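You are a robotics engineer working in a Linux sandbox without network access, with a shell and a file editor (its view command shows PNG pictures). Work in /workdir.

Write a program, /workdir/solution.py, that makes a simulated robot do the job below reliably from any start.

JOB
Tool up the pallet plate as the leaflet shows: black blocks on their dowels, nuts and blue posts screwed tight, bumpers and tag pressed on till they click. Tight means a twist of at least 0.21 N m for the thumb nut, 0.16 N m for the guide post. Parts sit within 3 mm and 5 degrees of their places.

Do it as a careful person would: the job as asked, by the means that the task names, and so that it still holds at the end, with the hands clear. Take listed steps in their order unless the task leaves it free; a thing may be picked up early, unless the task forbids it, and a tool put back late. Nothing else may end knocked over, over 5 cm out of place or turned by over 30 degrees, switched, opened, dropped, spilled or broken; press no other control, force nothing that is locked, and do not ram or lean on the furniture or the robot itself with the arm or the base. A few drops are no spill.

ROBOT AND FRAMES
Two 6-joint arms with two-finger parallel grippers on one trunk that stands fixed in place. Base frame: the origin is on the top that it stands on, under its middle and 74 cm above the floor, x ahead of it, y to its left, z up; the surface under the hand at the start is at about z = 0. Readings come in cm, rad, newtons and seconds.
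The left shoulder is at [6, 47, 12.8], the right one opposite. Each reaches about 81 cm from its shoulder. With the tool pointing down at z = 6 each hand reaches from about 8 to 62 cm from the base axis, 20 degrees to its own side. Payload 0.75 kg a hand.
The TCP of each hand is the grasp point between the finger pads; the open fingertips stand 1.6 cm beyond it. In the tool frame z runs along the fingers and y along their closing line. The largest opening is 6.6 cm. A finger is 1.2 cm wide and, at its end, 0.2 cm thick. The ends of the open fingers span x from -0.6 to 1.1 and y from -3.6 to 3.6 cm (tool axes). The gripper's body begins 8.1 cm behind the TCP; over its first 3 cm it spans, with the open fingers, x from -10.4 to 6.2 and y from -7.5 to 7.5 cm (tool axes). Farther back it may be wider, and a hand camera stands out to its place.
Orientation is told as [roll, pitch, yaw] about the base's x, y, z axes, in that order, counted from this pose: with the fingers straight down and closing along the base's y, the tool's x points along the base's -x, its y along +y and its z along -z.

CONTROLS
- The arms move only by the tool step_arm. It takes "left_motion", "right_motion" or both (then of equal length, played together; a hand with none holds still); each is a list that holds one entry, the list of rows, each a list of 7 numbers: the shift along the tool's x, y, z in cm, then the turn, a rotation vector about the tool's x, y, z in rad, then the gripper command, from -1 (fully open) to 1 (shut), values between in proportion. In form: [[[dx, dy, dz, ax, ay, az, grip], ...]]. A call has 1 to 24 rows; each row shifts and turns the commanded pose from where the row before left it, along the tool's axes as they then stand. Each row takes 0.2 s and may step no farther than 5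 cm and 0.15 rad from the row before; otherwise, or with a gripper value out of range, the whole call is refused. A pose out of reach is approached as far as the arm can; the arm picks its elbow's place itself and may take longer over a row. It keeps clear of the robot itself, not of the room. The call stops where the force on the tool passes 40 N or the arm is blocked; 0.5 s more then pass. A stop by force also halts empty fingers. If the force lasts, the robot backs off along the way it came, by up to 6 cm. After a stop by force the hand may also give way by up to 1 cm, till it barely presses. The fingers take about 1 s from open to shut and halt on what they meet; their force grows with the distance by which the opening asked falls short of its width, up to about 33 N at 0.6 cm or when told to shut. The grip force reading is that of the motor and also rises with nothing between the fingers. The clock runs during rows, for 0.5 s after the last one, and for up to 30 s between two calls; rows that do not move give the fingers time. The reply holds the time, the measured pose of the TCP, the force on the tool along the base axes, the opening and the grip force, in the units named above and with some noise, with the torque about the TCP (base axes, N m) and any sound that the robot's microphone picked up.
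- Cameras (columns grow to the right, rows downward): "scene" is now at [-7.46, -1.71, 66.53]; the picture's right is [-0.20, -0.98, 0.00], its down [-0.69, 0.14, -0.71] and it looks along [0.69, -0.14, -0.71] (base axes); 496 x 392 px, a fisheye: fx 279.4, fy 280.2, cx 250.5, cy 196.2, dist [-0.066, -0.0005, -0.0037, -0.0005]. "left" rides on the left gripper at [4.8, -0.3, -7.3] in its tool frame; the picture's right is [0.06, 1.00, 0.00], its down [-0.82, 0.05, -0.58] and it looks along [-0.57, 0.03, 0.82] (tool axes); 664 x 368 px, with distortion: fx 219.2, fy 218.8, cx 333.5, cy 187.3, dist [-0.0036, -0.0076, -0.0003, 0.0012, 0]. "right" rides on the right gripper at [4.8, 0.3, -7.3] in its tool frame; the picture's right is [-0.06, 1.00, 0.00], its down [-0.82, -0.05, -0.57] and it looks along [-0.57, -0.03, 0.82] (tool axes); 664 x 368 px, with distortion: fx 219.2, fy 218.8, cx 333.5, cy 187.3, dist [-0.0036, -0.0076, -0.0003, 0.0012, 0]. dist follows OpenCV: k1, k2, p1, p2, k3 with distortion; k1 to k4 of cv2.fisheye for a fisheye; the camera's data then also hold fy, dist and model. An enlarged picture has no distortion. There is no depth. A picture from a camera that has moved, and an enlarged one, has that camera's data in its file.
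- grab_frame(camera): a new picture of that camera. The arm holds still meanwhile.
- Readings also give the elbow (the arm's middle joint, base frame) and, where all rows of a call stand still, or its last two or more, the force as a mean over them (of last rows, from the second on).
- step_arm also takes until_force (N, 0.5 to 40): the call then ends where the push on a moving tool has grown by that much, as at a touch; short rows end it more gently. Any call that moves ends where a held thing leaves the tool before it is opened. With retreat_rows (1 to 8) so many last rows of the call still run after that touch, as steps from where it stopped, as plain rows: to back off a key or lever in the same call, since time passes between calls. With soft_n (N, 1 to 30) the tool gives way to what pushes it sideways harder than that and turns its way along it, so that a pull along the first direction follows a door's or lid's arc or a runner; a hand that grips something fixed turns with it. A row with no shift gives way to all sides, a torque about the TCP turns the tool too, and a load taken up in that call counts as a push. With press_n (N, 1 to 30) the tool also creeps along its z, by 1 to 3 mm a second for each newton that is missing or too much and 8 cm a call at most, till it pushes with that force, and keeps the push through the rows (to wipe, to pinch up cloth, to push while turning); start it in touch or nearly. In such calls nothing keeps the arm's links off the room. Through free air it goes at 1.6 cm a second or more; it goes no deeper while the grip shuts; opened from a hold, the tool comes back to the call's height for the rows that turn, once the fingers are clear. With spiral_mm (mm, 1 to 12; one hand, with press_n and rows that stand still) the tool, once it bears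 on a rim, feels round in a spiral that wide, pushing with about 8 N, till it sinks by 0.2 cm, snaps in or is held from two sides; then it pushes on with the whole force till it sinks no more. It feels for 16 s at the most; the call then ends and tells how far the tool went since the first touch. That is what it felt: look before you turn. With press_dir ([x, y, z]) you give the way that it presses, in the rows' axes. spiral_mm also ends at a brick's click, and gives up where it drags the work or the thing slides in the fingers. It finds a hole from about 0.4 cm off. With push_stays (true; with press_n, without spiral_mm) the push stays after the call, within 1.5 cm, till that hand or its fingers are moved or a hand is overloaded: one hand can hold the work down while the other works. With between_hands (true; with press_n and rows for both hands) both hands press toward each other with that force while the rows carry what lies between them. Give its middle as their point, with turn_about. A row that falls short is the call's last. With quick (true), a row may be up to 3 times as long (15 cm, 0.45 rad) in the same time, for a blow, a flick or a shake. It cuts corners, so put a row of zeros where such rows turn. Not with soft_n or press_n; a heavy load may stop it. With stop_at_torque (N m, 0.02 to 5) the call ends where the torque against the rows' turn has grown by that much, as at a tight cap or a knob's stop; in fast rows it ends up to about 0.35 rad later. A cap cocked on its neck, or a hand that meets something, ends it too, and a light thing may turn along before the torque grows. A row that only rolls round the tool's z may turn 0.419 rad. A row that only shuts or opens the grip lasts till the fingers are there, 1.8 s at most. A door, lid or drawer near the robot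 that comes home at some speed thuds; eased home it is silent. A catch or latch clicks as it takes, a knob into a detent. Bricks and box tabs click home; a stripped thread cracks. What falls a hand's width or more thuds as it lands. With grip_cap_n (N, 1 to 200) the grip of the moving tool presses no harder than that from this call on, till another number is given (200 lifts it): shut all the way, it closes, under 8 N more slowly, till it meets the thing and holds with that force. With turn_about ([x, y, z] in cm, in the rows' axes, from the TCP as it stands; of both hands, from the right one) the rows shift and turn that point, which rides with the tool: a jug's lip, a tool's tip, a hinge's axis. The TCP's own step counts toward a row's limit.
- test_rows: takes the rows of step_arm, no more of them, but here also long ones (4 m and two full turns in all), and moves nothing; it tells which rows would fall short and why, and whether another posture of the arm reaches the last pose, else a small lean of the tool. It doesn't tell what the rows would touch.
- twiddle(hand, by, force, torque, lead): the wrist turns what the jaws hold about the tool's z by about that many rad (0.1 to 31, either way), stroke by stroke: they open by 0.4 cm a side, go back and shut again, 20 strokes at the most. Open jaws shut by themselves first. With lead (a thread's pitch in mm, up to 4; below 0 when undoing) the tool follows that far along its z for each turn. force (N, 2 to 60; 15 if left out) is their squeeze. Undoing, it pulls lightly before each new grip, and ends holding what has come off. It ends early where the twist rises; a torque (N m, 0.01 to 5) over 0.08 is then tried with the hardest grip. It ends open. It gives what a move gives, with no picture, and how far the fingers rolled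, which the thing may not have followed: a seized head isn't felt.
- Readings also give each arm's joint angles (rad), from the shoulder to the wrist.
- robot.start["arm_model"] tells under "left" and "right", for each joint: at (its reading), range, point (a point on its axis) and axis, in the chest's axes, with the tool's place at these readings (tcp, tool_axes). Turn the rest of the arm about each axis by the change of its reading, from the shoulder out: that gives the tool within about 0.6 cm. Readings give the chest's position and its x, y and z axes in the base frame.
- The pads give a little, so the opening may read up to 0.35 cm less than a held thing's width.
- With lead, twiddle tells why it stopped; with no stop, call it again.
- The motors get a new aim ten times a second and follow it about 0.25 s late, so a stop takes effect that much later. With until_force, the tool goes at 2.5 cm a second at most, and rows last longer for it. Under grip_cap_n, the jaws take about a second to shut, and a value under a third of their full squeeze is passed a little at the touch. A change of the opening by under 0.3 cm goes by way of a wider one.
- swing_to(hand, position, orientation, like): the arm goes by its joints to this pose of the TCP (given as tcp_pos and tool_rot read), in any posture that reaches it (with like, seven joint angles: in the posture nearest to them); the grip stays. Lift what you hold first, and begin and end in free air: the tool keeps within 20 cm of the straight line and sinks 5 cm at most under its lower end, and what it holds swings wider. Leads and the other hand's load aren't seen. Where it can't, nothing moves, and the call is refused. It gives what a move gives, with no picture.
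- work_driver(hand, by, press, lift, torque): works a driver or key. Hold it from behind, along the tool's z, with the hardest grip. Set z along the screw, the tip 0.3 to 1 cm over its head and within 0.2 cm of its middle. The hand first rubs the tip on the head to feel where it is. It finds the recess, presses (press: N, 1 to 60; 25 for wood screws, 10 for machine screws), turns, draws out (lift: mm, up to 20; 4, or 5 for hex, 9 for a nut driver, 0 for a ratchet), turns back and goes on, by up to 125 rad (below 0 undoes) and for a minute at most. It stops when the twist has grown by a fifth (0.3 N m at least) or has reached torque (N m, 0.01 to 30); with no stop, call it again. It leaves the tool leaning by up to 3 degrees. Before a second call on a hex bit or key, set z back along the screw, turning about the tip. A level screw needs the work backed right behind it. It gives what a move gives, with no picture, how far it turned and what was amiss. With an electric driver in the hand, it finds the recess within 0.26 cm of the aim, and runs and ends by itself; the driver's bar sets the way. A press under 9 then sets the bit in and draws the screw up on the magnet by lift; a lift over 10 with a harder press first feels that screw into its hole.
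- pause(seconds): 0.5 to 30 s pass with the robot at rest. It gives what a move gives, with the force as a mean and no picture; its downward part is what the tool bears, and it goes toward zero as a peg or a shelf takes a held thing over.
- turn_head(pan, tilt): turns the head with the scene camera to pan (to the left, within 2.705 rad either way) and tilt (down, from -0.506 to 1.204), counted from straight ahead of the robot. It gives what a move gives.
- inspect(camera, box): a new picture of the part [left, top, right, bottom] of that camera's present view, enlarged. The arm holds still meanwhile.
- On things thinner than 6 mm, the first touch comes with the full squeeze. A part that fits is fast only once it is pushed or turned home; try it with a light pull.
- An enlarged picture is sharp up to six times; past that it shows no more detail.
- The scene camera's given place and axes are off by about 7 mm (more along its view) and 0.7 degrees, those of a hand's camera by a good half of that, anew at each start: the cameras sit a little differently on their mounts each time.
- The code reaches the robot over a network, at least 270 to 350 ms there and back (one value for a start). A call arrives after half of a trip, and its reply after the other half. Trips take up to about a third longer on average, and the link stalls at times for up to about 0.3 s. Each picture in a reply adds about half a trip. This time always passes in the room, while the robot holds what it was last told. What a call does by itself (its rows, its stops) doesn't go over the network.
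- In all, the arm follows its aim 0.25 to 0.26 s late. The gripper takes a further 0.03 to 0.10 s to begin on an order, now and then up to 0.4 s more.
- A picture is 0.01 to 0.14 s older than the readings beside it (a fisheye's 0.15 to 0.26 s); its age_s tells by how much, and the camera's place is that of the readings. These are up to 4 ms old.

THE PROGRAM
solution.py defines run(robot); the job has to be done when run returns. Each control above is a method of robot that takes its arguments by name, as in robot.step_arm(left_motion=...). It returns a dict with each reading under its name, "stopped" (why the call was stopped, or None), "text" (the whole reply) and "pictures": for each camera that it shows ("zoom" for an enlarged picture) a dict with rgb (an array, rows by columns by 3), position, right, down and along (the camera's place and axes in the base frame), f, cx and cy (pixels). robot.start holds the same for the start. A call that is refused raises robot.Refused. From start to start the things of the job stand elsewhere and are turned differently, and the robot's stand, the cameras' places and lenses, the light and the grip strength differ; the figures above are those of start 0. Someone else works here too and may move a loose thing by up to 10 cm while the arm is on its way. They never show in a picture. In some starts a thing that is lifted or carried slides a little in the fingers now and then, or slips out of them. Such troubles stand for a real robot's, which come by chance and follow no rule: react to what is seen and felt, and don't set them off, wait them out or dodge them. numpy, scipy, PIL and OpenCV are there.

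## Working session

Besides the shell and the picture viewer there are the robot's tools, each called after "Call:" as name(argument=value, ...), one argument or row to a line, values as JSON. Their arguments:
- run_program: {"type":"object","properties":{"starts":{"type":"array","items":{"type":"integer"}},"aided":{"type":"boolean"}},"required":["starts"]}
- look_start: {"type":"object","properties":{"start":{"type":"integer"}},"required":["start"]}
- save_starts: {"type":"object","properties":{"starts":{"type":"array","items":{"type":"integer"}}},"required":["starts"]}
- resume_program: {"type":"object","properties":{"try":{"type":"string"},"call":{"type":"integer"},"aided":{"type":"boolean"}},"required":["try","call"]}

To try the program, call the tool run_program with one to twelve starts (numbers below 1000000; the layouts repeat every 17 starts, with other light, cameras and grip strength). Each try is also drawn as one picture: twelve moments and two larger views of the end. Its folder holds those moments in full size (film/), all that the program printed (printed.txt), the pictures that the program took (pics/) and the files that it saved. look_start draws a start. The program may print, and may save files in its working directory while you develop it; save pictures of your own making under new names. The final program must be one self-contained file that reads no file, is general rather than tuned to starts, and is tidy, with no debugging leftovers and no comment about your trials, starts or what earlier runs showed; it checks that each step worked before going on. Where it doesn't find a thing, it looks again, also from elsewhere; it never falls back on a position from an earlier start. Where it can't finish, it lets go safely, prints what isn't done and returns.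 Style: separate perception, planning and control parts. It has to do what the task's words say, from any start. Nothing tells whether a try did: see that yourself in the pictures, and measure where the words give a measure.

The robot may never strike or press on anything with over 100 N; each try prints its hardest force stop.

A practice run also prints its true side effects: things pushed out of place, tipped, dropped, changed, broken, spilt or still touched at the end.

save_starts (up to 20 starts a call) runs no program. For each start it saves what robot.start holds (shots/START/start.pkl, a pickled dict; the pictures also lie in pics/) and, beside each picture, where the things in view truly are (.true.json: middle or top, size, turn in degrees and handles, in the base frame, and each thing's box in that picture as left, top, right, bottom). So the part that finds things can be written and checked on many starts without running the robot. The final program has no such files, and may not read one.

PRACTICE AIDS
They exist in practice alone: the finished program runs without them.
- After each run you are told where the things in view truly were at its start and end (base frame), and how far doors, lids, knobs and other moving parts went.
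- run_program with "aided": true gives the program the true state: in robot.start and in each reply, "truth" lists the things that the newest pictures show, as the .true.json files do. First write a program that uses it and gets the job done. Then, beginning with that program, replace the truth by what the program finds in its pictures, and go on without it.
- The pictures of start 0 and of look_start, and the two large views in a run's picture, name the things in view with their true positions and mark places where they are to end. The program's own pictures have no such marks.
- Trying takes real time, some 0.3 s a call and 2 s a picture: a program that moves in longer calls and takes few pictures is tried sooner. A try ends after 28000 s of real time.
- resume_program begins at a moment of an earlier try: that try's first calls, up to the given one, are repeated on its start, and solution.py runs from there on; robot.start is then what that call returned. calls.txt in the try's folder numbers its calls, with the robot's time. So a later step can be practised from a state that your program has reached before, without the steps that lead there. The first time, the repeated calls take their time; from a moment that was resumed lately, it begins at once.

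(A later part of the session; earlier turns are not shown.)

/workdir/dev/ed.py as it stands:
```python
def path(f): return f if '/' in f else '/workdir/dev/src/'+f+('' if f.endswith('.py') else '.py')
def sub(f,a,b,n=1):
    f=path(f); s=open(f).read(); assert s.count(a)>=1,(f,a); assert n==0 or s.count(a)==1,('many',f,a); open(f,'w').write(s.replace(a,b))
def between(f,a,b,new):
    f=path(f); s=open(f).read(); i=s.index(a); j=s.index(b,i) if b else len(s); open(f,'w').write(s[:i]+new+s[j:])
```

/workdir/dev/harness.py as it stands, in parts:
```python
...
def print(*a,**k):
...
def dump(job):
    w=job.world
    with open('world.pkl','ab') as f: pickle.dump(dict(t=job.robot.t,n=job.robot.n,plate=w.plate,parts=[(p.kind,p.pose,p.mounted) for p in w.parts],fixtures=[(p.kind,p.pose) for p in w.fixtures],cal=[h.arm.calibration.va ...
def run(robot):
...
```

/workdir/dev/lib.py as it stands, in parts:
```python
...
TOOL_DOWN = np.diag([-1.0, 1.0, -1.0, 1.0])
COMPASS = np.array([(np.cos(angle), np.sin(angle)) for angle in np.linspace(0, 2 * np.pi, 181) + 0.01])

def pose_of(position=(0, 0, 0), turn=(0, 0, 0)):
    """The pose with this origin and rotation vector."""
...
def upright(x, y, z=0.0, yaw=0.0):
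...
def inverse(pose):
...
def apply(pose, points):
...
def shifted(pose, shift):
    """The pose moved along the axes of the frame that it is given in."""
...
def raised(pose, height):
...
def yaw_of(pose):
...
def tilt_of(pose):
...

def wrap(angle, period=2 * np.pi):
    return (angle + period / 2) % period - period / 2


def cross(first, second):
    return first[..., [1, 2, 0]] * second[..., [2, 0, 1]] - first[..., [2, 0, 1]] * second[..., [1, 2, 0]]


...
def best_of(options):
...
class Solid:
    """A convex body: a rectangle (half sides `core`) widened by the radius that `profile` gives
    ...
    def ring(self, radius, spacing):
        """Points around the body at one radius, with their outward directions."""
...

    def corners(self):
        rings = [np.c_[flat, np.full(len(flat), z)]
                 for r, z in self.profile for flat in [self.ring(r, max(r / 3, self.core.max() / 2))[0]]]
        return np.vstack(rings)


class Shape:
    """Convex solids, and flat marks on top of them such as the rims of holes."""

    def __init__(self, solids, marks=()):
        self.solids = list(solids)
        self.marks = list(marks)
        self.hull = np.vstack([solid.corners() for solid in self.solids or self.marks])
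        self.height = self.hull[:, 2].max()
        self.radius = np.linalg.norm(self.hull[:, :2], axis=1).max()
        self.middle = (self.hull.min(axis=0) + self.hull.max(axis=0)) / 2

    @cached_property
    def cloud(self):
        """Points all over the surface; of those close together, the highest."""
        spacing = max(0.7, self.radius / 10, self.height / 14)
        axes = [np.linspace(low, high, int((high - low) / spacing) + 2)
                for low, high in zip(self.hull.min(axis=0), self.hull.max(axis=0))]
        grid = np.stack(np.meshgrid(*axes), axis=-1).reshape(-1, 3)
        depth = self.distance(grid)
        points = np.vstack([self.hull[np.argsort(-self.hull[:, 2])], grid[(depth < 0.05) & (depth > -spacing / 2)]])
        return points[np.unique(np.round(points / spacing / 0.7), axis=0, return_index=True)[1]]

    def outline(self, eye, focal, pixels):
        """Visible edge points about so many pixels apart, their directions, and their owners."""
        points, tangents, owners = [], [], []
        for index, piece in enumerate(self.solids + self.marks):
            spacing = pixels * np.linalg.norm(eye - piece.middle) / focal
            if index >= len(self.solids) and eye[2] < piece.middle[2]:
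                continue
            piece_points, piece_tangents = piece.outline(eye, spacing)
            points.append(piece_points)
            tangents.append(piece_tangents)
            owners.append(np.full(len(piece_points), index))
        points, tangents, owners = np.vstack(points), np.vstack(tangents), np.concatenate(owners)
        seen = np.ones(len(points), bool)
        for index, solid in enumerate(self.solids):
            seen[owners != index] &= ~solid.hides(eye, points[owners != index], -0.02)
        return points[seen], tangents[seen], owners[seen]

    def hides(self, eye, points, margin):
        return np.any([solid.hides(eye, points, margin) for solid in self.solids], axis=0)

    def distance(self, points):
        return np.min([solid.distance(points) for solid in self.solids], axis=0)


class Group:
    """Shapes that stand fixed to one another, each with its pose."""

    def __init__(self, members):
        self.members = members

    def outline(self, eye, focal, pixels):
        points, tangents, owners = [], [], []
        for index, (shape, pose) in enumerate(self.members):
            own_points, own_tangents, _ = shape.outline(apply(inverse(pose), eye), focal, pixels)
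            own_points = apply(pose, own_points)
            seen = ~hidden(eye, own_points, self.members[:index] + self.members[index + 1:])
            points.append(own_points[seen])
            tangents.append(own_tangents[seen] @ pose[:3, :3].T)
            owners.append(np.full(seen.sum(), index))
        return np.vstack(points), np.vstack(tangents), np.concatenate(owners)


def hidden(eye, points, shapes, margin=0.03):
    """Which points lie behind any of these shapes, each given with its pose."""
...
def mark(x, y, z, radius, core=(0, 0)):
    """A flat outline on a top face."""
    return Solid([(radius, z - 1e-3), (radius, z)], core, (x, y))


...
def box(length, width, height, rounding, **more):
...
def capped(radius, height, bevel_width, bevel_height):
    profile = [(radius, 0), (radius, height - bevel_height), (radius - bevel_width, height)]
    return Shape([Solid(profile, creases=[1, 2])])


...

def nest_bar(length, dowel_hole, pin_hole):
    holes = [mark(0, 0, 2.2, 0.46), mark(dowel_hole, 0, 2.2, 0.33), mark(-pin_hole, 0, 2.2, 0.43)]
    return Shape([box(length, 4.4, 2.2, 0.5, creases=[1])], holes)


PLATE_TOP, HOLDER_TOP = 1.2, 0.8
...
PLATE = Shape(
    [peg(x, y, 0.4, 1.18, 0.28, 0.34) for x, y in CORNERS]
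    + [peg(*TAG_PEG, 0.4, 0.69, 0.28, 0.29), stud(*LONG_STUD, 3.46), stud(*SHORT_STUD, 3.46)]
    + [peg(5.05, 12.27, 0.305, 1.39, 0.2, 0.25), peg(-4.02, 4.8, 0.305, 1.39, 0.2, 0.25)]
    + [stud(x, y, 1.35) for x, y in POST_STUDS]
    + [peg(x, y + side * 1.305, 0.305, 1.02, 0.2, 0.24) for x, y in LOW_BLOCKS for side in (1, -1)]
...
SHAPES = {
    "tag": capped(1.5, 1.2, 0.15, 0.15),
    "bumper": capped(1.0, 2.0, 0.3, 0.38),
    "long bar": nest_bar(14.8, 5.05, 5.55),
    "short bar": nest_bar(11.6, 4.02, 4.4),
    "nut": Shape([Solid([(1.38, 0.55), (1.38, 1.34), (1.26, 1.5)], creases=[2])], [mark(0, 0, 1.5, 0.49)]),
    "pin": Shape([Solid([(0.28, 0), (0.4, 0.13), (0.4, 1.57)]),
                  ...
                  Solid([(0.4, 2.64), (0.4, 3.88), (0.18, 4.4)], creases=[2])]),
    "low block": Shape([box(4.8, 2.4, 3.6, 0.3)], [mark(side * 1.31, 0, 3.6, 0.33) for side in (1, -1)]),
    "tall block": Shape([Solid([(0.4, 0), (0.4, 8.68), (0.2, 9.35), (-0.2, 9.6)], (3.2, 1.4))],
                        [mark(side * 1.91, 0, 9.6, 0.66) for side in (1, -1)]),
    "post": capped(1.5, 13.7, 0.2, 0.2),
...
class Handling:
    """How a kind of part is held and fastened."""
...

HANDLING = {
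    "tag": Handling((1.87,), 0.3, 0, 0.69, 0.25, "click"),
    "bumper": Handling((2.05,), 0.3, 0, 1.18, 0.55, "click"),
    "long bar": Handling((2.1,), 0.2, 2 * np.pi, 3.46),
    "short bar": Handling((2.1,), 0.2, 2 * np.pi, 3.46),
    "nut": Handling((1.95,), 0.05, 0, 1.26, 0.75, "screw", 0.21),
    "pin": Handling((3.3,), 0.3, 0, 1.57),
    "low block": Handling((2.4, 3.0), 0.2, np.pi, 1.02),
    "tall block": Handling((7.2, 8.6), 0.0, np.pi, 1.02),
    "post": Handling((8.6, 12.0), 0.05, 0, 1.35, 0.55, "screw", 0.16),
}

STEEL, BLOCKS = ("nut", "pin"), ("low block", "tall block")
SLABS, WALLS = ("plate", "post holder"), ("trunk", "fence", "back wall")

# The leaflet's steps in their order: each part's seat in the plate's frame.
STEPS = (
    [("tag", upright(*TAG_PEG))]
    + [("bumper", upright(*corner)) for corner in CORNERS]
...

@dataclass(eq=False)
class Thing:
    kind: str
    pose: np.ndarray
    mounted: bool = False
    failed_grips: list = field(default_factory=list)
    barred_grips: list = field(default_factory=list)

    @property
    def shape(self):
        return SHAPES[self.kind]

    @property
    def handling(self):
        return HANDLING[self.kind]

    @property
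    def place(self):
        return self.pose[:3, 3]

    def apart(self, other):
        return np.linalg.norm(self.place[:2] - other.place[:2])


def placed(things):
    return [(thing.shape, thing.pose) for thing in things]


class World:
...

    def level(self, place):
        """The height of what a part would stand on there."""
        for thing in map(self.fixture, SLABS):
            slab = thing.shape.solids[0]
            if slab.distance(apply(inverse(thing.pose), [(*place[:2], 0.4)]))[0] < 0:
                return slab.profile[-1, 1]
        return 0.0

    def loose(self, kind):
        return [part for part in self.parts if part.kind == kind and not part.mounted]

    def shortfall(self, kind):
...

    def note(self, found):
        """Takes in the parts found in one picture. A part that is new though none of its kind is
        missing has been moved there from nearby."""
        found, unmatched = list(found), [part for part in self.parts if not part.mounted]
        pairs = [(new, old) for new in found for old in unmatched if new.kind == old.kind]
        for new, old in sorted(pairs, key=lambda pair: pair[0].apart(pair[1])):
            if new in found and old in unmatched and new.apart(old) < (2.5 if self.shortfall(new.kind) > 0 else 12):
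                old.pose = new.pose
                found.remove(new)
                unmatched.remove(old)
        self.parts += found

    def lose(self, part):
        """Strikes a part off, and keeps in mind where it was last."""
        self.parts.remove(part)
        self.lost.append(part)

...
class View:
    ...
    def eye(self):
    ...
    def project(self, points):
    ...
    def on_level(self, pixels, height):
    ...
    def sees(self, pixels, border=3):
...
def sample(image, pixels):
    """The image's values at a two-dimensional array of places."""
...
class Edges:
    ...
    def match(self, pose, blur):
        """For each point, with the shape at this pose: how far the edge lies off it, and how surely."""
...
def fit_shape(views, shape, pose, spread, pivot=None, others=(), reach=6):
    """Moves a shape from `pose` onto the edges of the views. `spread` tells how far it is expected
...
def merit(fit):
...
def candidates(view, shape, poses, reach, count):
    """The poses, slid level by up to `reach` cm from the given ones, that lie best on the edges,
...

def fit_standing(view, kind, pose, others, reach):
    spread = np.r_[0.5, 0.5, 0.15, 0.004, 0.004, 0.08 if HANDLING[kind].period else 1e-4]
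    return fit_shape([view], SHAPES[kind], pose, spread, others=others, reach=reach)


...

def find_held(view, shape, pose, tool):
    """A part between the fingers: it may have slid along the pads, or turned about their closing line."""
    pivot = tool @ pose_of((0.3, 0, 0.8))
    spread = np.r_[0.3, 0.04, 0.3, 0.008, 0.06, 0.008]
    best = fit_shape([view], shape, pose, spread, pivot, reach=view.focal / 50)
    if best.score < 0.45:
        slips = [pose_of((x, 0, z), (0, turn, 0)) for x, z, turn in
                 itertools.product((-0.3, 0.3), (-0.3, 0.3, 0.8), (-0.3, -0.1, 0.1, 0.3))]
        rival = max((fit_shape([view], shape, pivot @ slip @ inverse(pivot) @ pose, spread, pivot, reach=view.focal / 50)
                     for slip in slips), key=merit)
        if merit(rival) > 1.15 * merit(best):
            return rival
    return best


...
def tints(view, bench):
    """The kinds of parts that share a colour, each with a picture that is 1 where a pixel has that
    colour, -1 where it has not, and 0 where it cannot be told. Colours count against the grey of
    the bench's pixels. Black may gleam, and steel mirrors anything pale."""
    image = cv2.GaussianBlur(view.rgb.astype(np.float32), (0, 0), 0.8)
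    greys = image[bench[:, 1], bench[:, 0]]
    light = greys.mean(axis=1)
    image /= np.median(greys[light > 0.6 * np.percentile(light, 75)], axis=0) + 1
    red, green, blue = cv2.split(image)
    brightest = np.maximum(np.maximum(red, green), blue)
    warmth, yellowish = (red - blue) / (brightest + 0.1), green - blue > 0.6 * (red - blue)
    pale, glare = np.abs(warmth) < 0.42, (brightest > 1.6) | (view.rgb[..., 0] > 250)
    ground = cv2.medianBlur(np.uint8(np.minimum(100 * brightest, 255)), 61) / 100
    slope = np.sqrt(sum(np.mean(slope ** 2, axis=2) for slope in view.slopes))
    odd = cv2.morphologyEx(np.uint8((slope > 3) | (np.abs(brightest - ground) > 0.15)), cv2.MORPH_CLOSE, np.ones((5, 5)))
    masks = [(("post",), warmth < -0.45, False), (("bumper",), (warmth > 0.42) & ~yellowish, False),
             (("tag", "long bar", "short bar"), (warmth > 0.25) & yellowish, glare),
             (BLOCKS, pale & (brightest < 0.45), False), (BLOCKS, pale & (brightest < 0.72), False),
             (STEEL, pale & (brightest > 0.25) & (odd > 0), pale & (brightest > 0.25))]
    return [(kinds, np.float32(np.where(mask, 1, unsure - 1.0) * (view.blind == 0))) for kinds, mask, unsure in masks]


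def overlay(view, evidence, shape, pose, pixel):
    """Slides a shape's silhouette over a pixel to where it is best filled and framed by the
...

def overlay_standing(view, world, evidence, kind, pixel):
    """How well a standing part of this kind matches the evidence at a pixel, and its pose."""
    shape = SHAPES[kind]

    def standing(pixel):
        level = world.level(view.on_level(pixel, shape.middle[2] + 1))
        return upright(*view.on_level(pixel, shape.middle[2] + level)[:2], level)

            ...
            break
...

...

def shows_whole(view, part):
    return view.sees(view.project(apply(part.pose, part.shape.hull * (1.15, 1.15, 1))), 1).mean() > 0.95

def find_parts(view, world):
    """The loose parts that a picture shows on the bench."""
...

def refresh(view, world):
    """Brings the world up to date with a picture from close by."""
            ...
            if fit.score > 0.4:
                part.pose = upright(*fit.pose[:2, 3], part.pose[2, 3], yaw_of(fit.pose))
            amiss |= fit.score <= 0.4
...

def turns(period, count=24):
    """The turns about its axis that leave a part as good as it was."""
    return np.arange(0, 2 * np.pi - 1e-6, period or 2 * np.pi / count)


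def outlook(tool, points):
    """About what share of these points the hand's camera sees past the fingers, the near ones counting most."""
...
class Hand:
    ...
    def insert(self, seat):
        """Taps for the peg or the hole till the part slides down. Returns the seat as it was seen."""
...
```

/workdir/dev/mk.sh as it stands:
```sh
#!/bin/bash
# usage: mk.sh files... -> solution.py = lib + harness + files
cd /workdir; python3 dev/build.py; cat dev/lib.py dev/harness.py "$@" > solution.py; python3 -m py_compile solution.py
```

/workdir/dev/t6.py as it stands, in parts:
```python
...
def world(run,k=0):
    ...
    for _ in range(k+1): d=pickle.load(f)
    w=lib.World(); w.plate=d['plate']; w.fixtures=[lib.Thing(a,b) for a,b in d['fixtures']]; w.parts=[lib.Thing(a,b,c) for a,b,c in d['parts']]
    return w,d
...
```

View /workdir/view/d1.png

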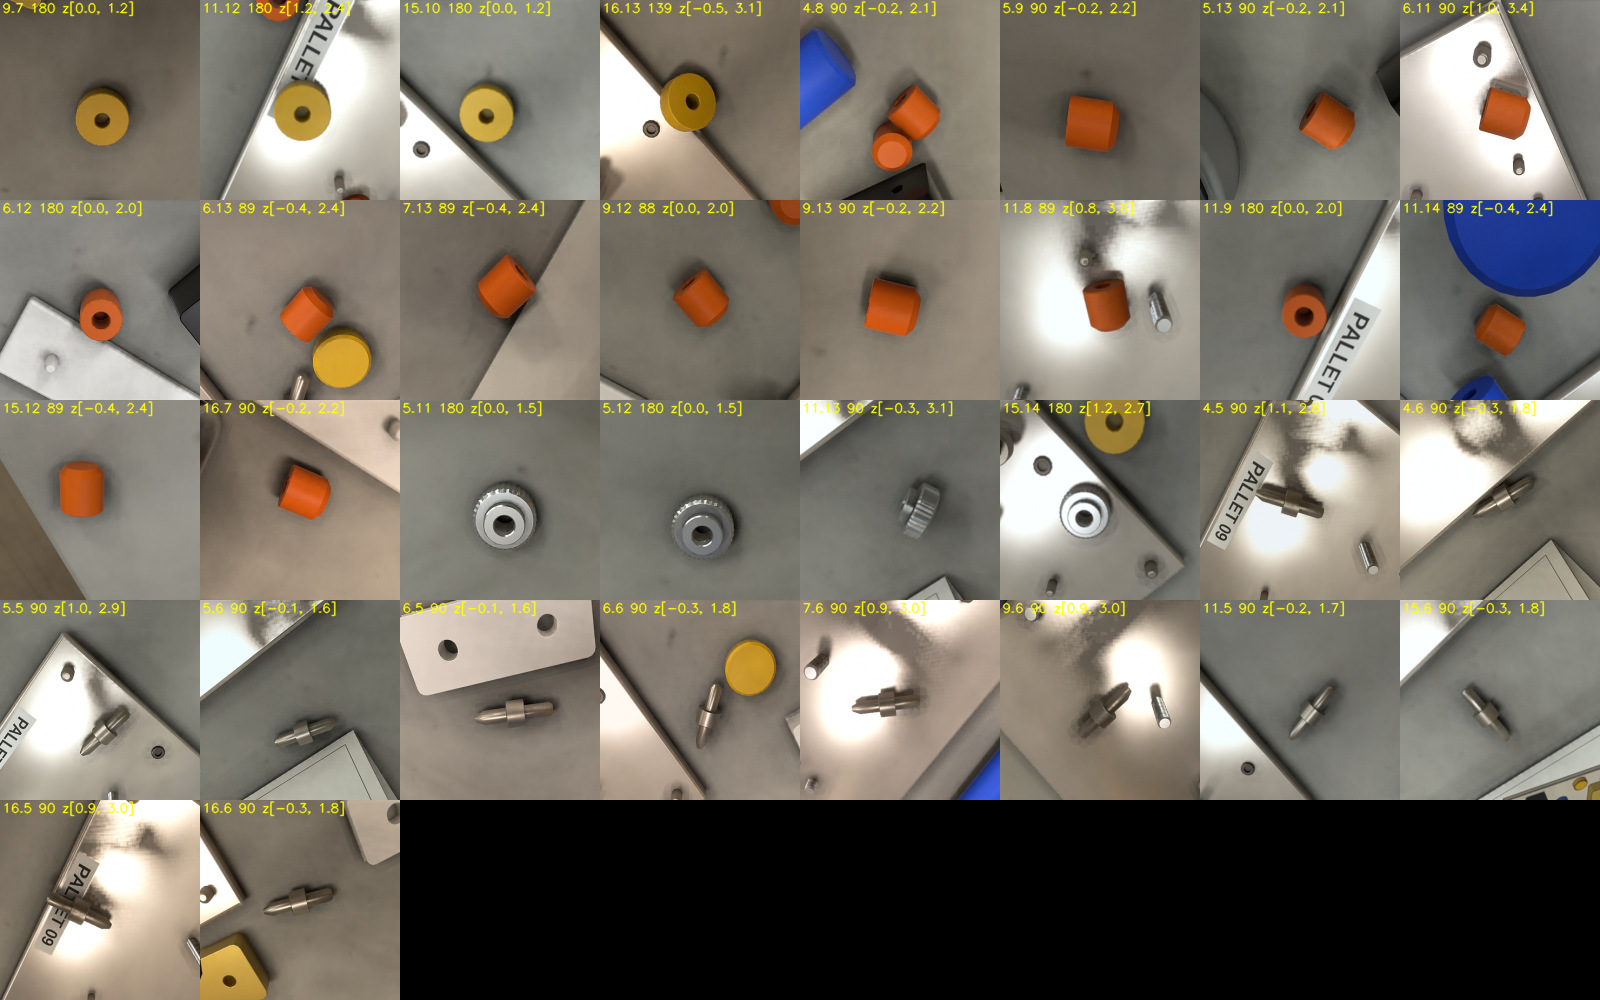

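View /workdir/view/d2.png

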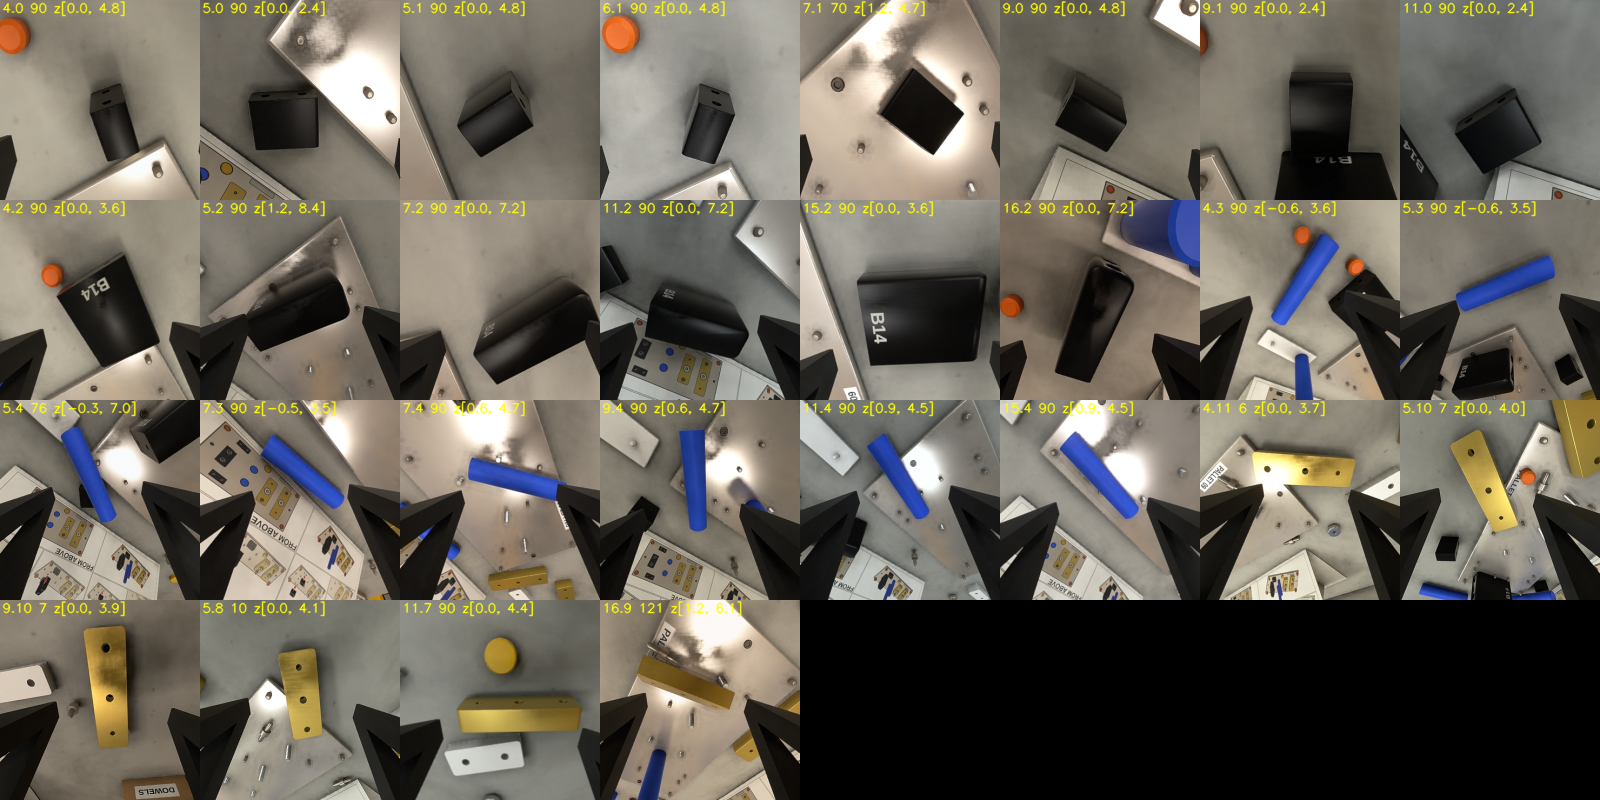

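```bash
cd /workdir; grep -h "^DROP" runs/022_start*/log.txt | python3 -c "
import sys,re,ast,numpy as np,collections
D=collections.defaultdict(list)
for l in sys.stdin:
    m=re.match(r'DROP (.*) from \[(.*?)\] level (\S+) -> (.*)',l); k=m[1]; f=np.array(m[2].split(),float); t=ast.literal_eval(m[4])
    D[k].append('%s(h%.0f)'%(None if t is None else round(np.hypot(*(np.array(t[0][:2])-f[:2]))),f[2]))
for k,v in D.items(): print(k,' '.join(v))
"; cat dev/tfind.py | head -60
python3 - <<'E'
import sys; sys.path.insert(0,'dev')
from ed import *
between('10_geometry','class Shape:','class Group:','''class Shape:
    """Convex solids, and flat marks such as the rims of holes: on top of them, or underneath."""

    inner = np.eye(4)

    def __init__(self, solids, marks=(), underneath=()):
        self.solids, self.marks, self.underneath = list(solids), list(marks), list(underneath)
        self.enclose(np.vstack([solid.corners() for solid in self.solids or self.marks]))

    def enclose(self, hull):
        self.hull = hull
        self.height = hull[:, 2].max()
        self.radius = np.linalg.norm(hull[:, :2], axis=1).max()
        self.middle = (hull.min(axis=0) + hull.max(axis=0)) / 2

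    @cached_property
    def cloud(self):
        """Points all over the surface; of those close together, the highest. The upper rim of a
        large body gets more of them."""
        spacing = max(0.7, self.radius / 10, self.height / 14)
        axes = [np.linspace(low, high, int((high - low) / spacing) + 2)
                for low, high in zip(self.hull.min(axis=0), self.hull.max(axis=0))]
        grid = np.stack(np.meshgrid(*axes), axis=-1).reshape(-1, 3)
        depth = self.distance(grid)
        points = np.vstack([self.hull[np.argsort(-self.hull[:, 2])], grid[(depth < 0.05) & (depth > -spacing / 2)]])
        points = points[np.unique(np.round(points / spacing / 0.7), axis=0, return_index=True)[1]]
        return np.vstack([points, self.solids[0].rim(-1, 0.5)]) if spacing > 1 else points

    def outline(self, eye, focal, pixels):
        """Visible edge points about so many pixels apart, their directions, and their owners."""
        points, tangents, owners = [], [], []
        for index, piece in enumerate(self.solids + self.marks + self.underneath):
            if piece in self.solids or (piece in self.marks) == (eye[2] > piece.middle[2]):
                piece_points, piece_tangents = piece.outline(eye, pixels * np.linalg.norm(eye - piece.middle) / focal)
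                points.append(piece_points)
                tangents.append(piece_tangents)
                owners.append(np.full(len(piece_points), index))
        points, tangents, owners = np.vstack(points), np.vstack(tangents), np.concatenate(owners)
        seen = np.ones(len(points), bool)
        for index, solid in enumerate(self.solids):
            seen[owners != index] &= ~solid.hides(eye, points[owners != index], -0.02)
        return points[seen], tangents[seen], owners[seen]

    def hides(self, eye, points, margin):
        return np.any([solid.hides(eye, points, margin) for solid in self.solids], axis=0)

    def distance(self, points):
        return np.min([solid.distance(points) for solid in self.solids], axis=0)


class Tipped(Shape):
    """A shape that is spun about its axis and then tipped over toward +x, each by quarter turns.
    The origin lies under its middle; `inner` is the pose that the upright shape has."""

    def __init__(self, shape, spins, tips):
        self.shape = shape
        turn = pose_of(turn=(0, tips * np.pi / 2, 0)) @ upright(0, 0, 0, spins * np.pi / 2)
        self.inner = shifted(turn, -np.r_[apply(turn, shape.middle)[:2], apply(turn, shape.hull)[:, 2].min()])
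        self.enclose(apply(self.inner, shape.hull))

    def inside(self, points):
        return apply(inverse(self.inner), points)

    def outline(self, eye, focal, pixels):
        points, tangents, owners = self.shape.outline(self.inside(eye), focal, pixels)
        return apply(self.inner, points), tangents @ self.inner[:3, :3].T, owners

    def hides(self, eye, points, margin):
        return self.shape.hides(self.inside(eye), self.inside(points), margin)

    def distance(self, points):
        return self.shape.distance(self.inside(points))


''')
sub('10_geometry','''    def corners(self):
        rings = [np.c_[flat, np.full(len(flat), z)]
                 for r, z in self.profile for flat in [self.ring(r, max(r / 3, self.core.max() / 2))[0]]]
        return np.vstack(rings)
''','''    def rim(self, index, spacing):
        """Points around the body at one point of its profile."""
        radius, height = self.profile[index]
        return np.insert(self.ring(radius, spacing)[0], 2, height, axis=1)

    def corners(self):
        return np.vstack([self.rim(index, max(radius / 3, self.core.max() / 2))
                          for index, (radius, _) in enumerate(self.profile)])
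''')
sub('10_geometry','"""A flat outline on a top face."""','"""A flat outline on a level face."""')
sub('10_geometry','''def wrap(angle''','''def levelled(pose):
    """The pose without its tilt, if that is slight."""
    return upright(*pose[:3, 3], yaw_of(pose)) if tilt_of(pose) < 0.04 else pose


def wrap(angle''')
sub('20_shapes','''    return Shape([Solid(profile, creases=[1, 2])])''','''    return Shape([Solid(profile, creases=[1, 2])], underneath=[mark(0, 0, 0, 0.42)])''')
sub('20_shapes','''    "nut": Shape([Solid([(1.38, 0.55), (1.38, 1.34), (1.26, 1.5)], creases=[2])], [mark(0, 0, 1.5, 0.49)]),''',
'''    "nut": Shape([Solid([(1.38, 0.55), (1.38, 1.34), (1.26, 1.5)], creases=[2]), Solid([(0.9, 0), (0.9, 0.55)])],
                 [mark(0, 0, 1.5, 0.49)], [mark(0, 0, 0, 0.42)]),''')
sub('20_shapes','''    "low block": Shape([box(4.8, 2.4, 3.6, 0.3)], [mark(side * 1.31, 0, 3.6, 0.33) for side in (1, -1)]),''',
'''    "low block": Shape([box(4.8, 2.4, 3.6, 0.3)], two_holes(1.31, 3.6, 0.33), two_holes(1.31, 0, 0.33)),''')
sub('20_shapes','''[mark(side * 1.91, 0, 9.6, 0.66) for side in (1, -1)]),''','''two_holes(1.91, 9.6, 0.66), two_holes(1.91, 0, 0.33)),''')
sub('20_shapes','''def nest_bar(''','''def two_holes(x, z, radius):
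    return [mark(x, 0, z, radius), mark(-x, 0, z, radius)]


def nest_bar(''')
E
```

```text
low block 9(h16) 1(h3) 3(h3) 4(h10) 1(h3) 4(h6) 9(h4) 0(h3) 3(h4) 4(h4) 3(h6) 8(h5) 4(h4) 5(h4) 3(h7) 7(h10)
tall block 6(h7) 9(h4) 3(h9) 4(h8) 5(h4) 2(h17) 10(h7) 1(h4)
post 1(h8) 6(h5) 1(h8) 5(h4) 2(h8) 3(h5) 9(h6) 3(h4) 7(h8) 7(h4) 0(h9) 2(h4) 14(h6) 4(h5) 2(h6) 3(h5)
pin 3(h5) 2(h5) 4(h5) 9(h5) 1(h5) 2(h5) 1(h6) 2(h6) 2(h5) 5(h4) 2(h5) 6(h5) 2(h4) 1(h7) 2(h4) 3(h7)
short bar 6(h5) 3(h4) 4(h7) 3(h4) 6(h6) 0(h7) 5(h5)
bumper 6(h8) 1(h4) 1(h3) 4(h16) 8(h4) 2(h16) 7(h3) 2(h4) 6(h6) 18(h6) 1(h5) 2(h6) 2(h3) 4(h5) 2(h4) 2(h4) 9(h3) 16(h5) 3(h7) 14(h16) 12(h12) 12(h4) 3(h6) 2(h3) None(h5) 13(h6) 3(h7) 2(h4) 6(h6) 10(h4)
long bar 2(h4) 5(h5) 2(h5) 5(h6) 5(h7) 3(h5) 4(h7)
tag 6(h6) 6(h8) 10(h9) 3(h4) 2(h11) 4(h4) 2(h3) 3(h3)
nut 8(h6) 3(h6) 4(h7) 4(h4) 2(h5) 3(h7) 5(h3) 1(h3) 3(h7) 1(h7) 3(h6)
from surv import *
import time,sys
VERB='-v' in sys.argv
if not VERB: lib.print=lambda *a,**k:None
sel=[a for a in sys.argv[1:] if a!='-v']
bad=[];tot={}
for r in RUNS:
    if sel and r[-2:] not in sel: continue
    t0=time.process_time()
    V=views(r); T,P=truth(V); parts=true_parts(T); off=V[1]['plate'][:3,3]-P-(0,0,1.2)
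    for p in parts: p.pose=lib.shifted(p.pose,off)
    w=lib.World(); w.furnish(V[1]['plate'],[(6,47),(6,-47)])
    f=lib.find_leaflet(unpack(V[1]),w.plate); st=f.pose@lib.inverse(lib.SHEET)
    w.fixtures+=[lib.Thing('leaflet',f.pose),lib.Thing('leaflet stand',lib.upright(*st[:2,3],0,lib.yaw_of(st)))]
    msg=[];seen=set()
    for k,d in enumerate(V[2:]):
        v=unpack(d)
        if VERB: print(k,d['name'])
        F=lib.find_parts(v,w)
        for q in F:
            m=[p for p in parts if p.kind==q.kind and p.apart(q)<2.5 and (not p.handling.period or abs(lib.wrap(lib.yaw_of(p.pose)-lib.yaw_of(q.pose),np.pi))<0.15)]
            if m: seen|={(id(m[0]),d['name'])}; tot['ok '+d['name']]=tot.get('ok '+d['name'],0)+1
            else: msg.append('F%d:%s'%(k,q.kind)); bad.append((v,q,'F%s.%d %s'%(r[-2:],k,q.kind))); tot['false '+d['name']]=tot.get('false '+d['name'],0)+1
        for p in parts:
            h=v.project(lib.apply(p.pose,p.shape.hull))
            if v.sees(h,6).all() and np.linalg.norm(p.place-v.eye)/v.focal<0.16 and not lib.hidden(v.eye,lib.apply(p.pose,[p.shape.middle]),[(o.shape,o.pose) for o in parts+w.fixtures if o is not p])[0] and not any(q.kind==p.kind and p.apart(q)<2.5 for q in F):
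                msg.append('M%d:%s'%(k,p.kind)); bad.append((v,p,'M%s.%d %s'%(r[-2:],k,p.kind))); tot['miss '+d['name']]=tot.get('miss '+d['name'],0)+1
    print(r[-2:],'leaf %.2f'%f.score,(st[:3,3]-w.plate[:3,3]).round(1),'%.0fs'%(time.process_time()-t0),' '.join(msg),'UNSEEN',[(p.kind,p.place[:2].round()) for p in parts if (id(p),'tile') not in seen])
print(tot)
im=[]
for v,q,name in bad[:84]:
    h=v.project(lib.apply(q.pose,q.shape.hull)); c=h.mean(0); s=int(np.ptp(h,axis=0).max()*1.8)+20
    i=np.ascontiguousarray(v.rgb[:,:,::-1])
    if name[0]=='F': cv2.polylines(i,[cv2.convexHull(h.astype(np.int32))],True,(0,255,0))
    i=cv2.resize(cv2.getRectSubPix(i,(s,s),tuple(c)),(120,120),interpolation=cv2.INTER_CUBIC); cv2.putText(i,name,(1,10),0,.38,(0,255,255)); im.append(i)
if im: cv2.imwrite('../view/a.jpg',grid(im,12),[1,90])
```

```bash
cd /workdir; python3 - <<'E'
import sys; sys.path.insert(0,'dev')
from ed import *
between('25_world','HANDLING = {','STEEL, BLOCKS','''HANDLING = {
    "tag": Handling((1.87,), 0.3, 0, 0.69, 0.25, "click"),
    "bumper": Handling((2.05,), 0.3, 0, 1.18, 0.55, "click"),
    "long bar": Handling((2.1, 2.9), 0.2, 2 * np.pi, 3.46),
    "short bar": Handling((2.1, 2.9), 0.2, 2 * np.pi, 3.46),
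    "nut": Handling((1.95,), 0.05, 0, 1.26, 0.75, "screw", 0.21),
    "pin": Handling((3.3,), 0.3, 0, 1.57),
    "low block": Handling((2.4, 3.0), 0.2, np.pi, 1.02),
    "tall block": Handling((7.2, 8.6), 0.0, np.pi, 1.02),
    "post": Handling((8.6, 12.0), 0.05, 0, 1.35, 0.55, "screw", 0.16),
}

# A stance is given by quarter turns as for Tipped. These are the ones into which a part may fall.
UPRIGHT, LYING, ON_WIDE_FACE, UPSIDE_DOWN = (0, 0), (0, 1), (1, 1), (0, 2)
FALLS = {"tag": [LYING, UPSIDE_DOWN], "bumper": [LYING, UPSIDE_DOWN], "nut": [LYING, UPSIDE_DOWN], "pin": [LYING],
         "low block": [LYING, ON_WIDE_FACE], "tall block": [LYING, ON_WIDE_FACE], "post": [LYING]}

''')
sub('25_world','''STEEL, BLOCKS = ("nut", "pin"), ("low block", "tall block")''','''STEEL, BLOCKS, BARS = ("nut", "pin"), ("low block", "tall block"), ("long bar", "short bar")''')
between('25_world','@dataclass(eq=False)','''    @property
    def place''','''@cache
def form_of(kind, stance):
    """The shape and the handling of a thing in a stance."""
    if stance == UPRIGHT:
        return SHAPES[kind], HANDLING.get(kind)
    shape = Tipped(SHAPES[kind], *stance)
    period = 0 if stance == UPSIDE_DOWN else np.pi if kind == "low block" else 2 * np.pi
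    return shape, Handling((max(1.87, 0.75 * shape.height),), 0.3, period, 0)


@dataclass(eq=False)
class Thing:
    kind: str
    pose: np.ndarray = None
    stance: tuple = UPRIGHT
    doubtful: bool = False  # it may have fallen, and has not been examined since
    touched: bool = False
    mounted: bool = False
    failed_grips: list = field(default_factory=list)
    barred_grips: list = field(default_factory=list)

    @property
    def shape(self):
        return form_of(self.kind, self.stance)[0]

    @property
    def handling(self):
        return form_of(self.kind, self.stance)[1]

''')
sub('25_world','''def placed(things):''','''def fallen_forms(kind):
    """A part of this kind in each stance that it may have after a fall."""
    return [Thing(kind, stance=stance, doubtful=True) for stance in [UPRIGHT] + FALLS.get(kind, [])]


def placed(things):''')
between('25_world','    def level(self, place):','    def loose(','''    def level(self, place):
        """The height of what a part would stand on there."""
        bars = [part for part in self.parts if part.mounted and part.kind in BARS]
        for thing in [*bars, *map(self.fixture, SLABS)]:
            slab = thing.shape.solids[0]
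            if slab.distance(apply(inverse(thing.pose), [(*place[:2], thing.place[2] + 0.4)]))[0] < 0:
                return slab.profile[-1, 1] + PLATE_TOP * thing.mounted
        return 0.0

''')
between('25_world','    def note(self, found):','    def lose(','''    def forms(self, kind):
        """What a part of this kind may look like: it stands upright, unless one is missing that a hand has touched."""
        if self.shortfall(kind) > 0 and any(part.kind == kind and part.touched for part in self.lost):
            return fallen_forms(kind)
        return [Thing(kind)]

    def note(self, found):
        """Takes in the parts found in one picture. A part that is new though none of its kind is
        missing has been moved there from nearby."""
        found, unmatched = list(found), [part for part in self.parts if not part.mounted]
        pairs = [(new, old) for new in found for old in unmatched if new.kind == old.kind]
        for new, old in sorted(pairs, key=lambda pair: pair[0].apart(pair[1])):
            if new in found and old in unmatched and new.apart(old) < (2.5 if self.shortfall(new.kind) > 0 else 12):
                if new.stance == old.stance == UPRIGHT and tilt_of(new.pose) + tilt_of(old.pose) < 0.04:
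                    old.pose = new.pose
                found.remove(new)
                unmatched.remove(old)
        self.parts += found

''')
between('40_find','def fit_standing','def find_held','''def fit_standing(view, part, pose, others, reach):
    """A part on a level; one that has fallen may also lean on something."""
    turn = 0.08 if part.handling.period else 1e-4
    fit = fit_shape([view], part.shape, pose, np.r_[0.5, 0.5, 0.15, 0.004, 0.004, turn], others=others, reach=reach)
    if part.doubtful:
        pivot = pose @ pose_of(part.shape.middle)
        leaning = fit_shape([view], part.shape, pose, np.r_[0.5, 0.5, 0.6, 0.1, 0.1, turn], pivot, others, 1.5 * reach)
        if leaning.score > fit.score + 0.1:
            return leaning
    return fit


def find_standing(view, part, others, radius):
    """A part within `radius` cm of where it is believed to be."""
    period = part.handling.period
    steps = np.arange(-(radius // 1.5), radius // 1.5 + 1) * 1.5
    poses = [shifted(part.pose, (x, y, 0)) @ upright(0, 0, 0, turn) for x in steps for y in steps
             for turn in ([-0.08, 0, 0.08] if period else [0])]
    fits = [fit_standing(view, part, pose, others, view.focal / 60)
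            for _, pose in candidates(view, part.shape, poses, 1.0, 4)]
    for fit in fits:
        if any(shape.distance(apply(inverse(pose) @ fit.pose, [part.shape.middle]))[0] < 0 for shape, pose in others):
            fit.score = 0.0
    best = max(fits, key=lambda fit: merit(fit) * (1 - 0.05 * np.linalg.norm(fit.pose[:3, 3] - part.place)))
    if part.kind in BARS:
        both_ways = (fit_standing(view, part, pose, others, 3) for pose in (best.pose, reversed_pose(best.pose)))
        best = max(both_ways, key=lambda fit: fit.score)
    return best


''')
sub('40_find','reversed_pose(best.pose)','best.pose @ HALF_TURN')
sub('10_geometry','''COMPASS =''','''HALF_TURN = np.diag([-1.0, -1.0, 1.0, 1.0])
COMPASS =''')
between('42_survey','def overlay_standing','def shows_whole','''def overlay_standing(view, world, evidence, form, pixel):
    """How well a part of this form matches the evidence at a pixel, and its pose."""
    shape, period = form.shape, form.handling.period

    def standing(pixel):
        level = world.level(view.on_level(pixel, shape.middle[2] + 1))
        return upright(*view.on_level(pixel, shape.middle[2] + level)[:2], level)

    pose = standing(pixel)
    if form.kind in STEEL:
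        poses = [pose @ upright(0, 0, 0, turn) for turn in (turns(0) if period else [0])]
        score, pose = candidates(view, shape, poses, 1.8, 1)[0]
        inside = view.project(apply(pose, 0.7 * shape.hull + 0.3 * shape.middle))
        return 2.0 * (score > 0.26 and np.mean(sample(evidence, inside[None]) < -0.5) < 0.12), pose
    for tried in (turns(0, 20)[:10], (-0.16, -0.08, 0, 0.08, 0.16)) if period else [[0]]:
        cover, pose = best_of(overlay(view, evidence, shape, pose @ upright(0, 0, 0, turn), pixel) for turn in tried)
        pose = standing(view.project(apply(pose, shape.middle))) @ upright(0, 0, 0, yaw_of(pose))
        if cover < 0.6:
            break
    return cover, pose


def identify(view, world, forms, evidence, pixel, found):
    """The parts of these forms that may be what shows at a pixel, each with its merit."""
    options = []
    for form in forms:
        cover, pose = overlay_standing(view, world, evidence, form, pixel)
        middle = apply(pose, form.shape.middle)
        behind = view.on_level(view.project(middle), 0.3)
        alike = [part for part in found if part.kind == form.kind or not form.doubtful]
        if cover > 0.9 and not hidden(view.eye, behind[None], placed(alike))[0]:
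            fit = fit_standing(view, form, pose, placed(found), 0.4 * view.focal / np.linalg.norm(middle - view.eye) + 2)
            print('      ?', form.kind, form.stance, pixel, round(cover, 2), round(fit.score, 2), fit.count, fit.pose[:3, 3].round(1))  # dbg
            if fit.score > (0.45 if form.kind in STEEL else 0.9 - 0.28 * cover) and fit.count > 15:
                seen = fit.pose if tilt_of(fit.pose) > 0.04 else upright(*fit.pose[:2, 3], pose[2, 3], yaw_of(fit.pose))
                options.append((merit(fit) * cover, Thing(form.kind, seen, form.stance, form.doubtful, form.doubtful)))
    return options


''')
between('42_survey','def find_parts','def refresh','''def bench_pixels(view, world):
    """A grid of the pixels that show the bench well enough, their places, and their sizes in cm."""
    pixels = np.moveaxis(np.mgrid[3:view.size[0] - 3:3, 3:view.size[1] - 3:3], 0, -1).reshape(-1, 2)
    points = view.on_level(pixels, 0.9)
    scale = np.linalg.norm(points - view.eye, axis=1) / view.focal
    on_bench = view.sees(pixels) & world.on_bench(points) & (scale < 0.17)
    return pixels[on_bench], points[on_bench], scale[on_bench]


def screens(world, kinds, fallen):
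    """The things that may be mistaken for loose parts of these kinds, or have none of them on top."""
    things = [thing for thing in world.fixtures if thing.kind not in SLABS or (kinds == STEEL and not fallen)]
    things += [part for part in world.parts if part.mounted and (part.kind in kinds or not fallen)]
    return placed(things) + [(PLATE, world.plate)] * (kinds == STEEL)


def find_parts(view, world):
    """The loose parts that a picture shows on the bench."""
    pixels, points, scale = bench_pixels(view, world)
    mounted, found = [part for part in world.parts if part.mounted], []
    for kinds, evidence in tints(view, pixels) if len(pixels) > 200 else ():
        forms = [form for kind in kinds for form in world.forms(kind)]
        depths = cv2.distanceTransform(np.uint8(evidence > 0), cv2.DIST_L2, 3)[pixels[:, 1], pixels[:, 0]] * scale
        seeds = np.flatnonzero(depths > 0.4)
        seeds = seeds[np.argsort(-depths[seeds])]
        known = screens(world, kinds, any(form.doubtful for form in forms)) + placed(found)
        seeds = seeds[~hidden(view.eye, points[seeds], known, 0.6)]
        for _ in range(20 if kinds == STEEL else 8):
            if not len(seeds):
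                break
            spent = np.linalg.norm(points[seeds] - points[seeds[0]], axis=1) < 2 + depths[seeds[0]]
            if option := best_of(identify(view, world, forms, evidence, pixels[seeds[0]], mounted + found)):
                found.append(option[1])
                spent |= hidden(view.eye, points[seeds], placed(found[-1:]), 0.6)
            seeds = seeds[~spent]
    return [part for part in found if shows_whole(view, part) and world.on_bench(part.place)]


''')
sub('42_survey','''part.pose = upright(*fit.pose[:2, 3], part.pose[2, 3], yaw_of(fit.pose))''','''part.pose = raised(levelled(fit.pose), part.pose[2, 3] - fit.pose[2, 3])''')
sub('42_survey','''("tag", "long bar", "short bar")''','''("tag", *BARS)''')
# turns() moves to geometry
sub('55_plan','''def turns(period, count=24):
    """The turns about its axis that leave a part as good as it was."""
    return np.arange(0, 2 * np.pi - 1e-6, period or 2 * np.pi / count)


''','')
sub('10_geometry','''def cross(''','''def turns(period, count=24):
    """The turns about its axis that leave a part as good as it was."""
    return np.arange(0, 2 * np.pi - 1e-6, period or 2 * np.pi / count)


def cross(''')
E
sed -i 's/lib.Thing(a,b,c) for a,b,c in d/lib.Thing(a,b,mounted=c,stance=(s[0] if s else (0,0))) for a,b,c,*s in d/' dev/t6.py; sed -i 's/parts=\[(p.kind,p.pose,p.mounted) for/parts=[(p.kind,p.pose,p.mounted,p.stance) for/' dev/harness.py
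dev/mk.sh; cat dev/surv.py; cd dev; time python3 tfind.py
```

```text
from util import *
from replay import views,unpack
import lib,functools
RUNS=['017_start%d'%k for k in range(17,26)]+['018_start%d'%k for k in range(26,34)]
KINDS={'long nest bar':'long bar','short nest bar':'short bar','locating pin':'pin','low stop block':'low block','tall rest block':'tall block','thumb nut':'nut','guide post':'post','corner bumper':'bumper','data tag':'tag'}
def truth(V):
    T=[]
    for v in V:
        for t in v['truth']:
            if not any(u['name']==t['name'] and np.hypot(*(np.array(u['centre'])-t['centre'])[:2])<1 for u in T): T.append(t)
    p=[t['centre'] for t in T if t['name']=='guide post']
    return T,np.array([p[0][0]-7.95,max(q[1] for q in p)+25.4,0])
def true_parts(T):
    return [lib.Thing(KINDS[t['name']],lib.upright(*t['centre'][:2],t['foot_top_z'][0],np.radians(t['yaw'])+np.pi/2*('bar' in t['name']))) for t in T if t['name'] in KINDS]
17 leaf 0.68 [13.6  1.1 -1.3] 11s M8:nut M11:tall block M13:post M13:post UNSEEN [('tall block', array([ 14., -18.])), ('nut', array([12., 23.]))]
18 leaf 0.69 [18.7  2.  -0.6] 10s M8:nut UNSEEN [('long bar', array([20., 25.])), ('low block', array([ 13., -18.])), ('bumper', array([  8., -25.])), ('bumper', array([ 47., -36.]))]
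19 leaf 0.70 [18.5  9.5  0.8] 12s  UNSEEN [('tall block', array([ 14., -24.]))]
20 leaf 0.68 [18.7 -6.8 -0.5] 10s M12:post UNSEEN [('long bar', array([23., 35.])), ('tall block', array([ 15., -15.]))]
21 leaf 0.70 [17.5 -9.7 -1.6] 11s F9:pin M11:low block UNSEEN [('long bar', array([22., 35.]))]
22 leaf 0.63 [17.  -5.9 -0.9] 12s F8:short bar UNSEEN [('short bar', array([16., 35.]))]
23 leaf 0.67 [20.7 -1.8 -1.5] 12s M0:nut M6:long bar M13:tall block UNSEEN [('short bar', array([11., 30.])), ('nut', array([39., 54.]))]
24 leaf 0.69 [17.9  7.  -1.5] 11s M0:short bar M7:long bar M9:nut UNSEEN [('short bar', array([27., 33.])), ('bumper', array([ 45., -42.]))]
25 leaf 0.68 [21.  -8.3 -0.8] 15s M11:nut M12:low block UNSEEN [('low block', array([ 41., -33.]))]
26 leaf 0.67 [20.3  0.4 -0.8] 12s  UNSEEN [('short bar', array([ 8., 30.])), ('tall block', array([ 12., -19.]))]
27 leaf 0.66 [19.3 -0.9 -1.9] 10s M13:post UNSEEN [('low block', array([  6., -21.]))]
28 leaf 0.66 [21.3 -6.6 -1.6] 12s M9:nut UNSEEN [('long bar', array([ 5., 31.])), ('bumper', array([ 43., -30.]))]
29 leaf 0.69 [18.2  1.1 -0.4] 13s M0:short bar UNSEEN [('short bar', array([24., 35.]))]
30 leaf 0.66 [17.9 -6.  -0.8] 11s M5:low block M8:long bar UNSEEN [('low block', array([ 6., 10.])), ('bumper', array([  4., -27.]))]
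31 leaf 0.70 [16.5  8.6 -0.9] 12s M8:pin UNSEEN [('tall block', array([ 10., -15.])), ('bumper', array([  4., -22.]))]
32 leaf 0.69 [19.7  3.6 -1.7] 11s M3:post M9:nut UNSEEN [('short bar', array([11., 27.])), ('bumper', array([  8., -23.]))]
33 leaf 0.69 [20.5 -0.3  0.4] 12s  UNSEEN [('short bar', array([16., 31.]))]
{'ok tile': 364, 'ok round': 283, 'miss round': 17, 'false round': 2, 'miss tile': 6}
real	3m18.574s
user	3m16.947s
sys	0m0.761s
```

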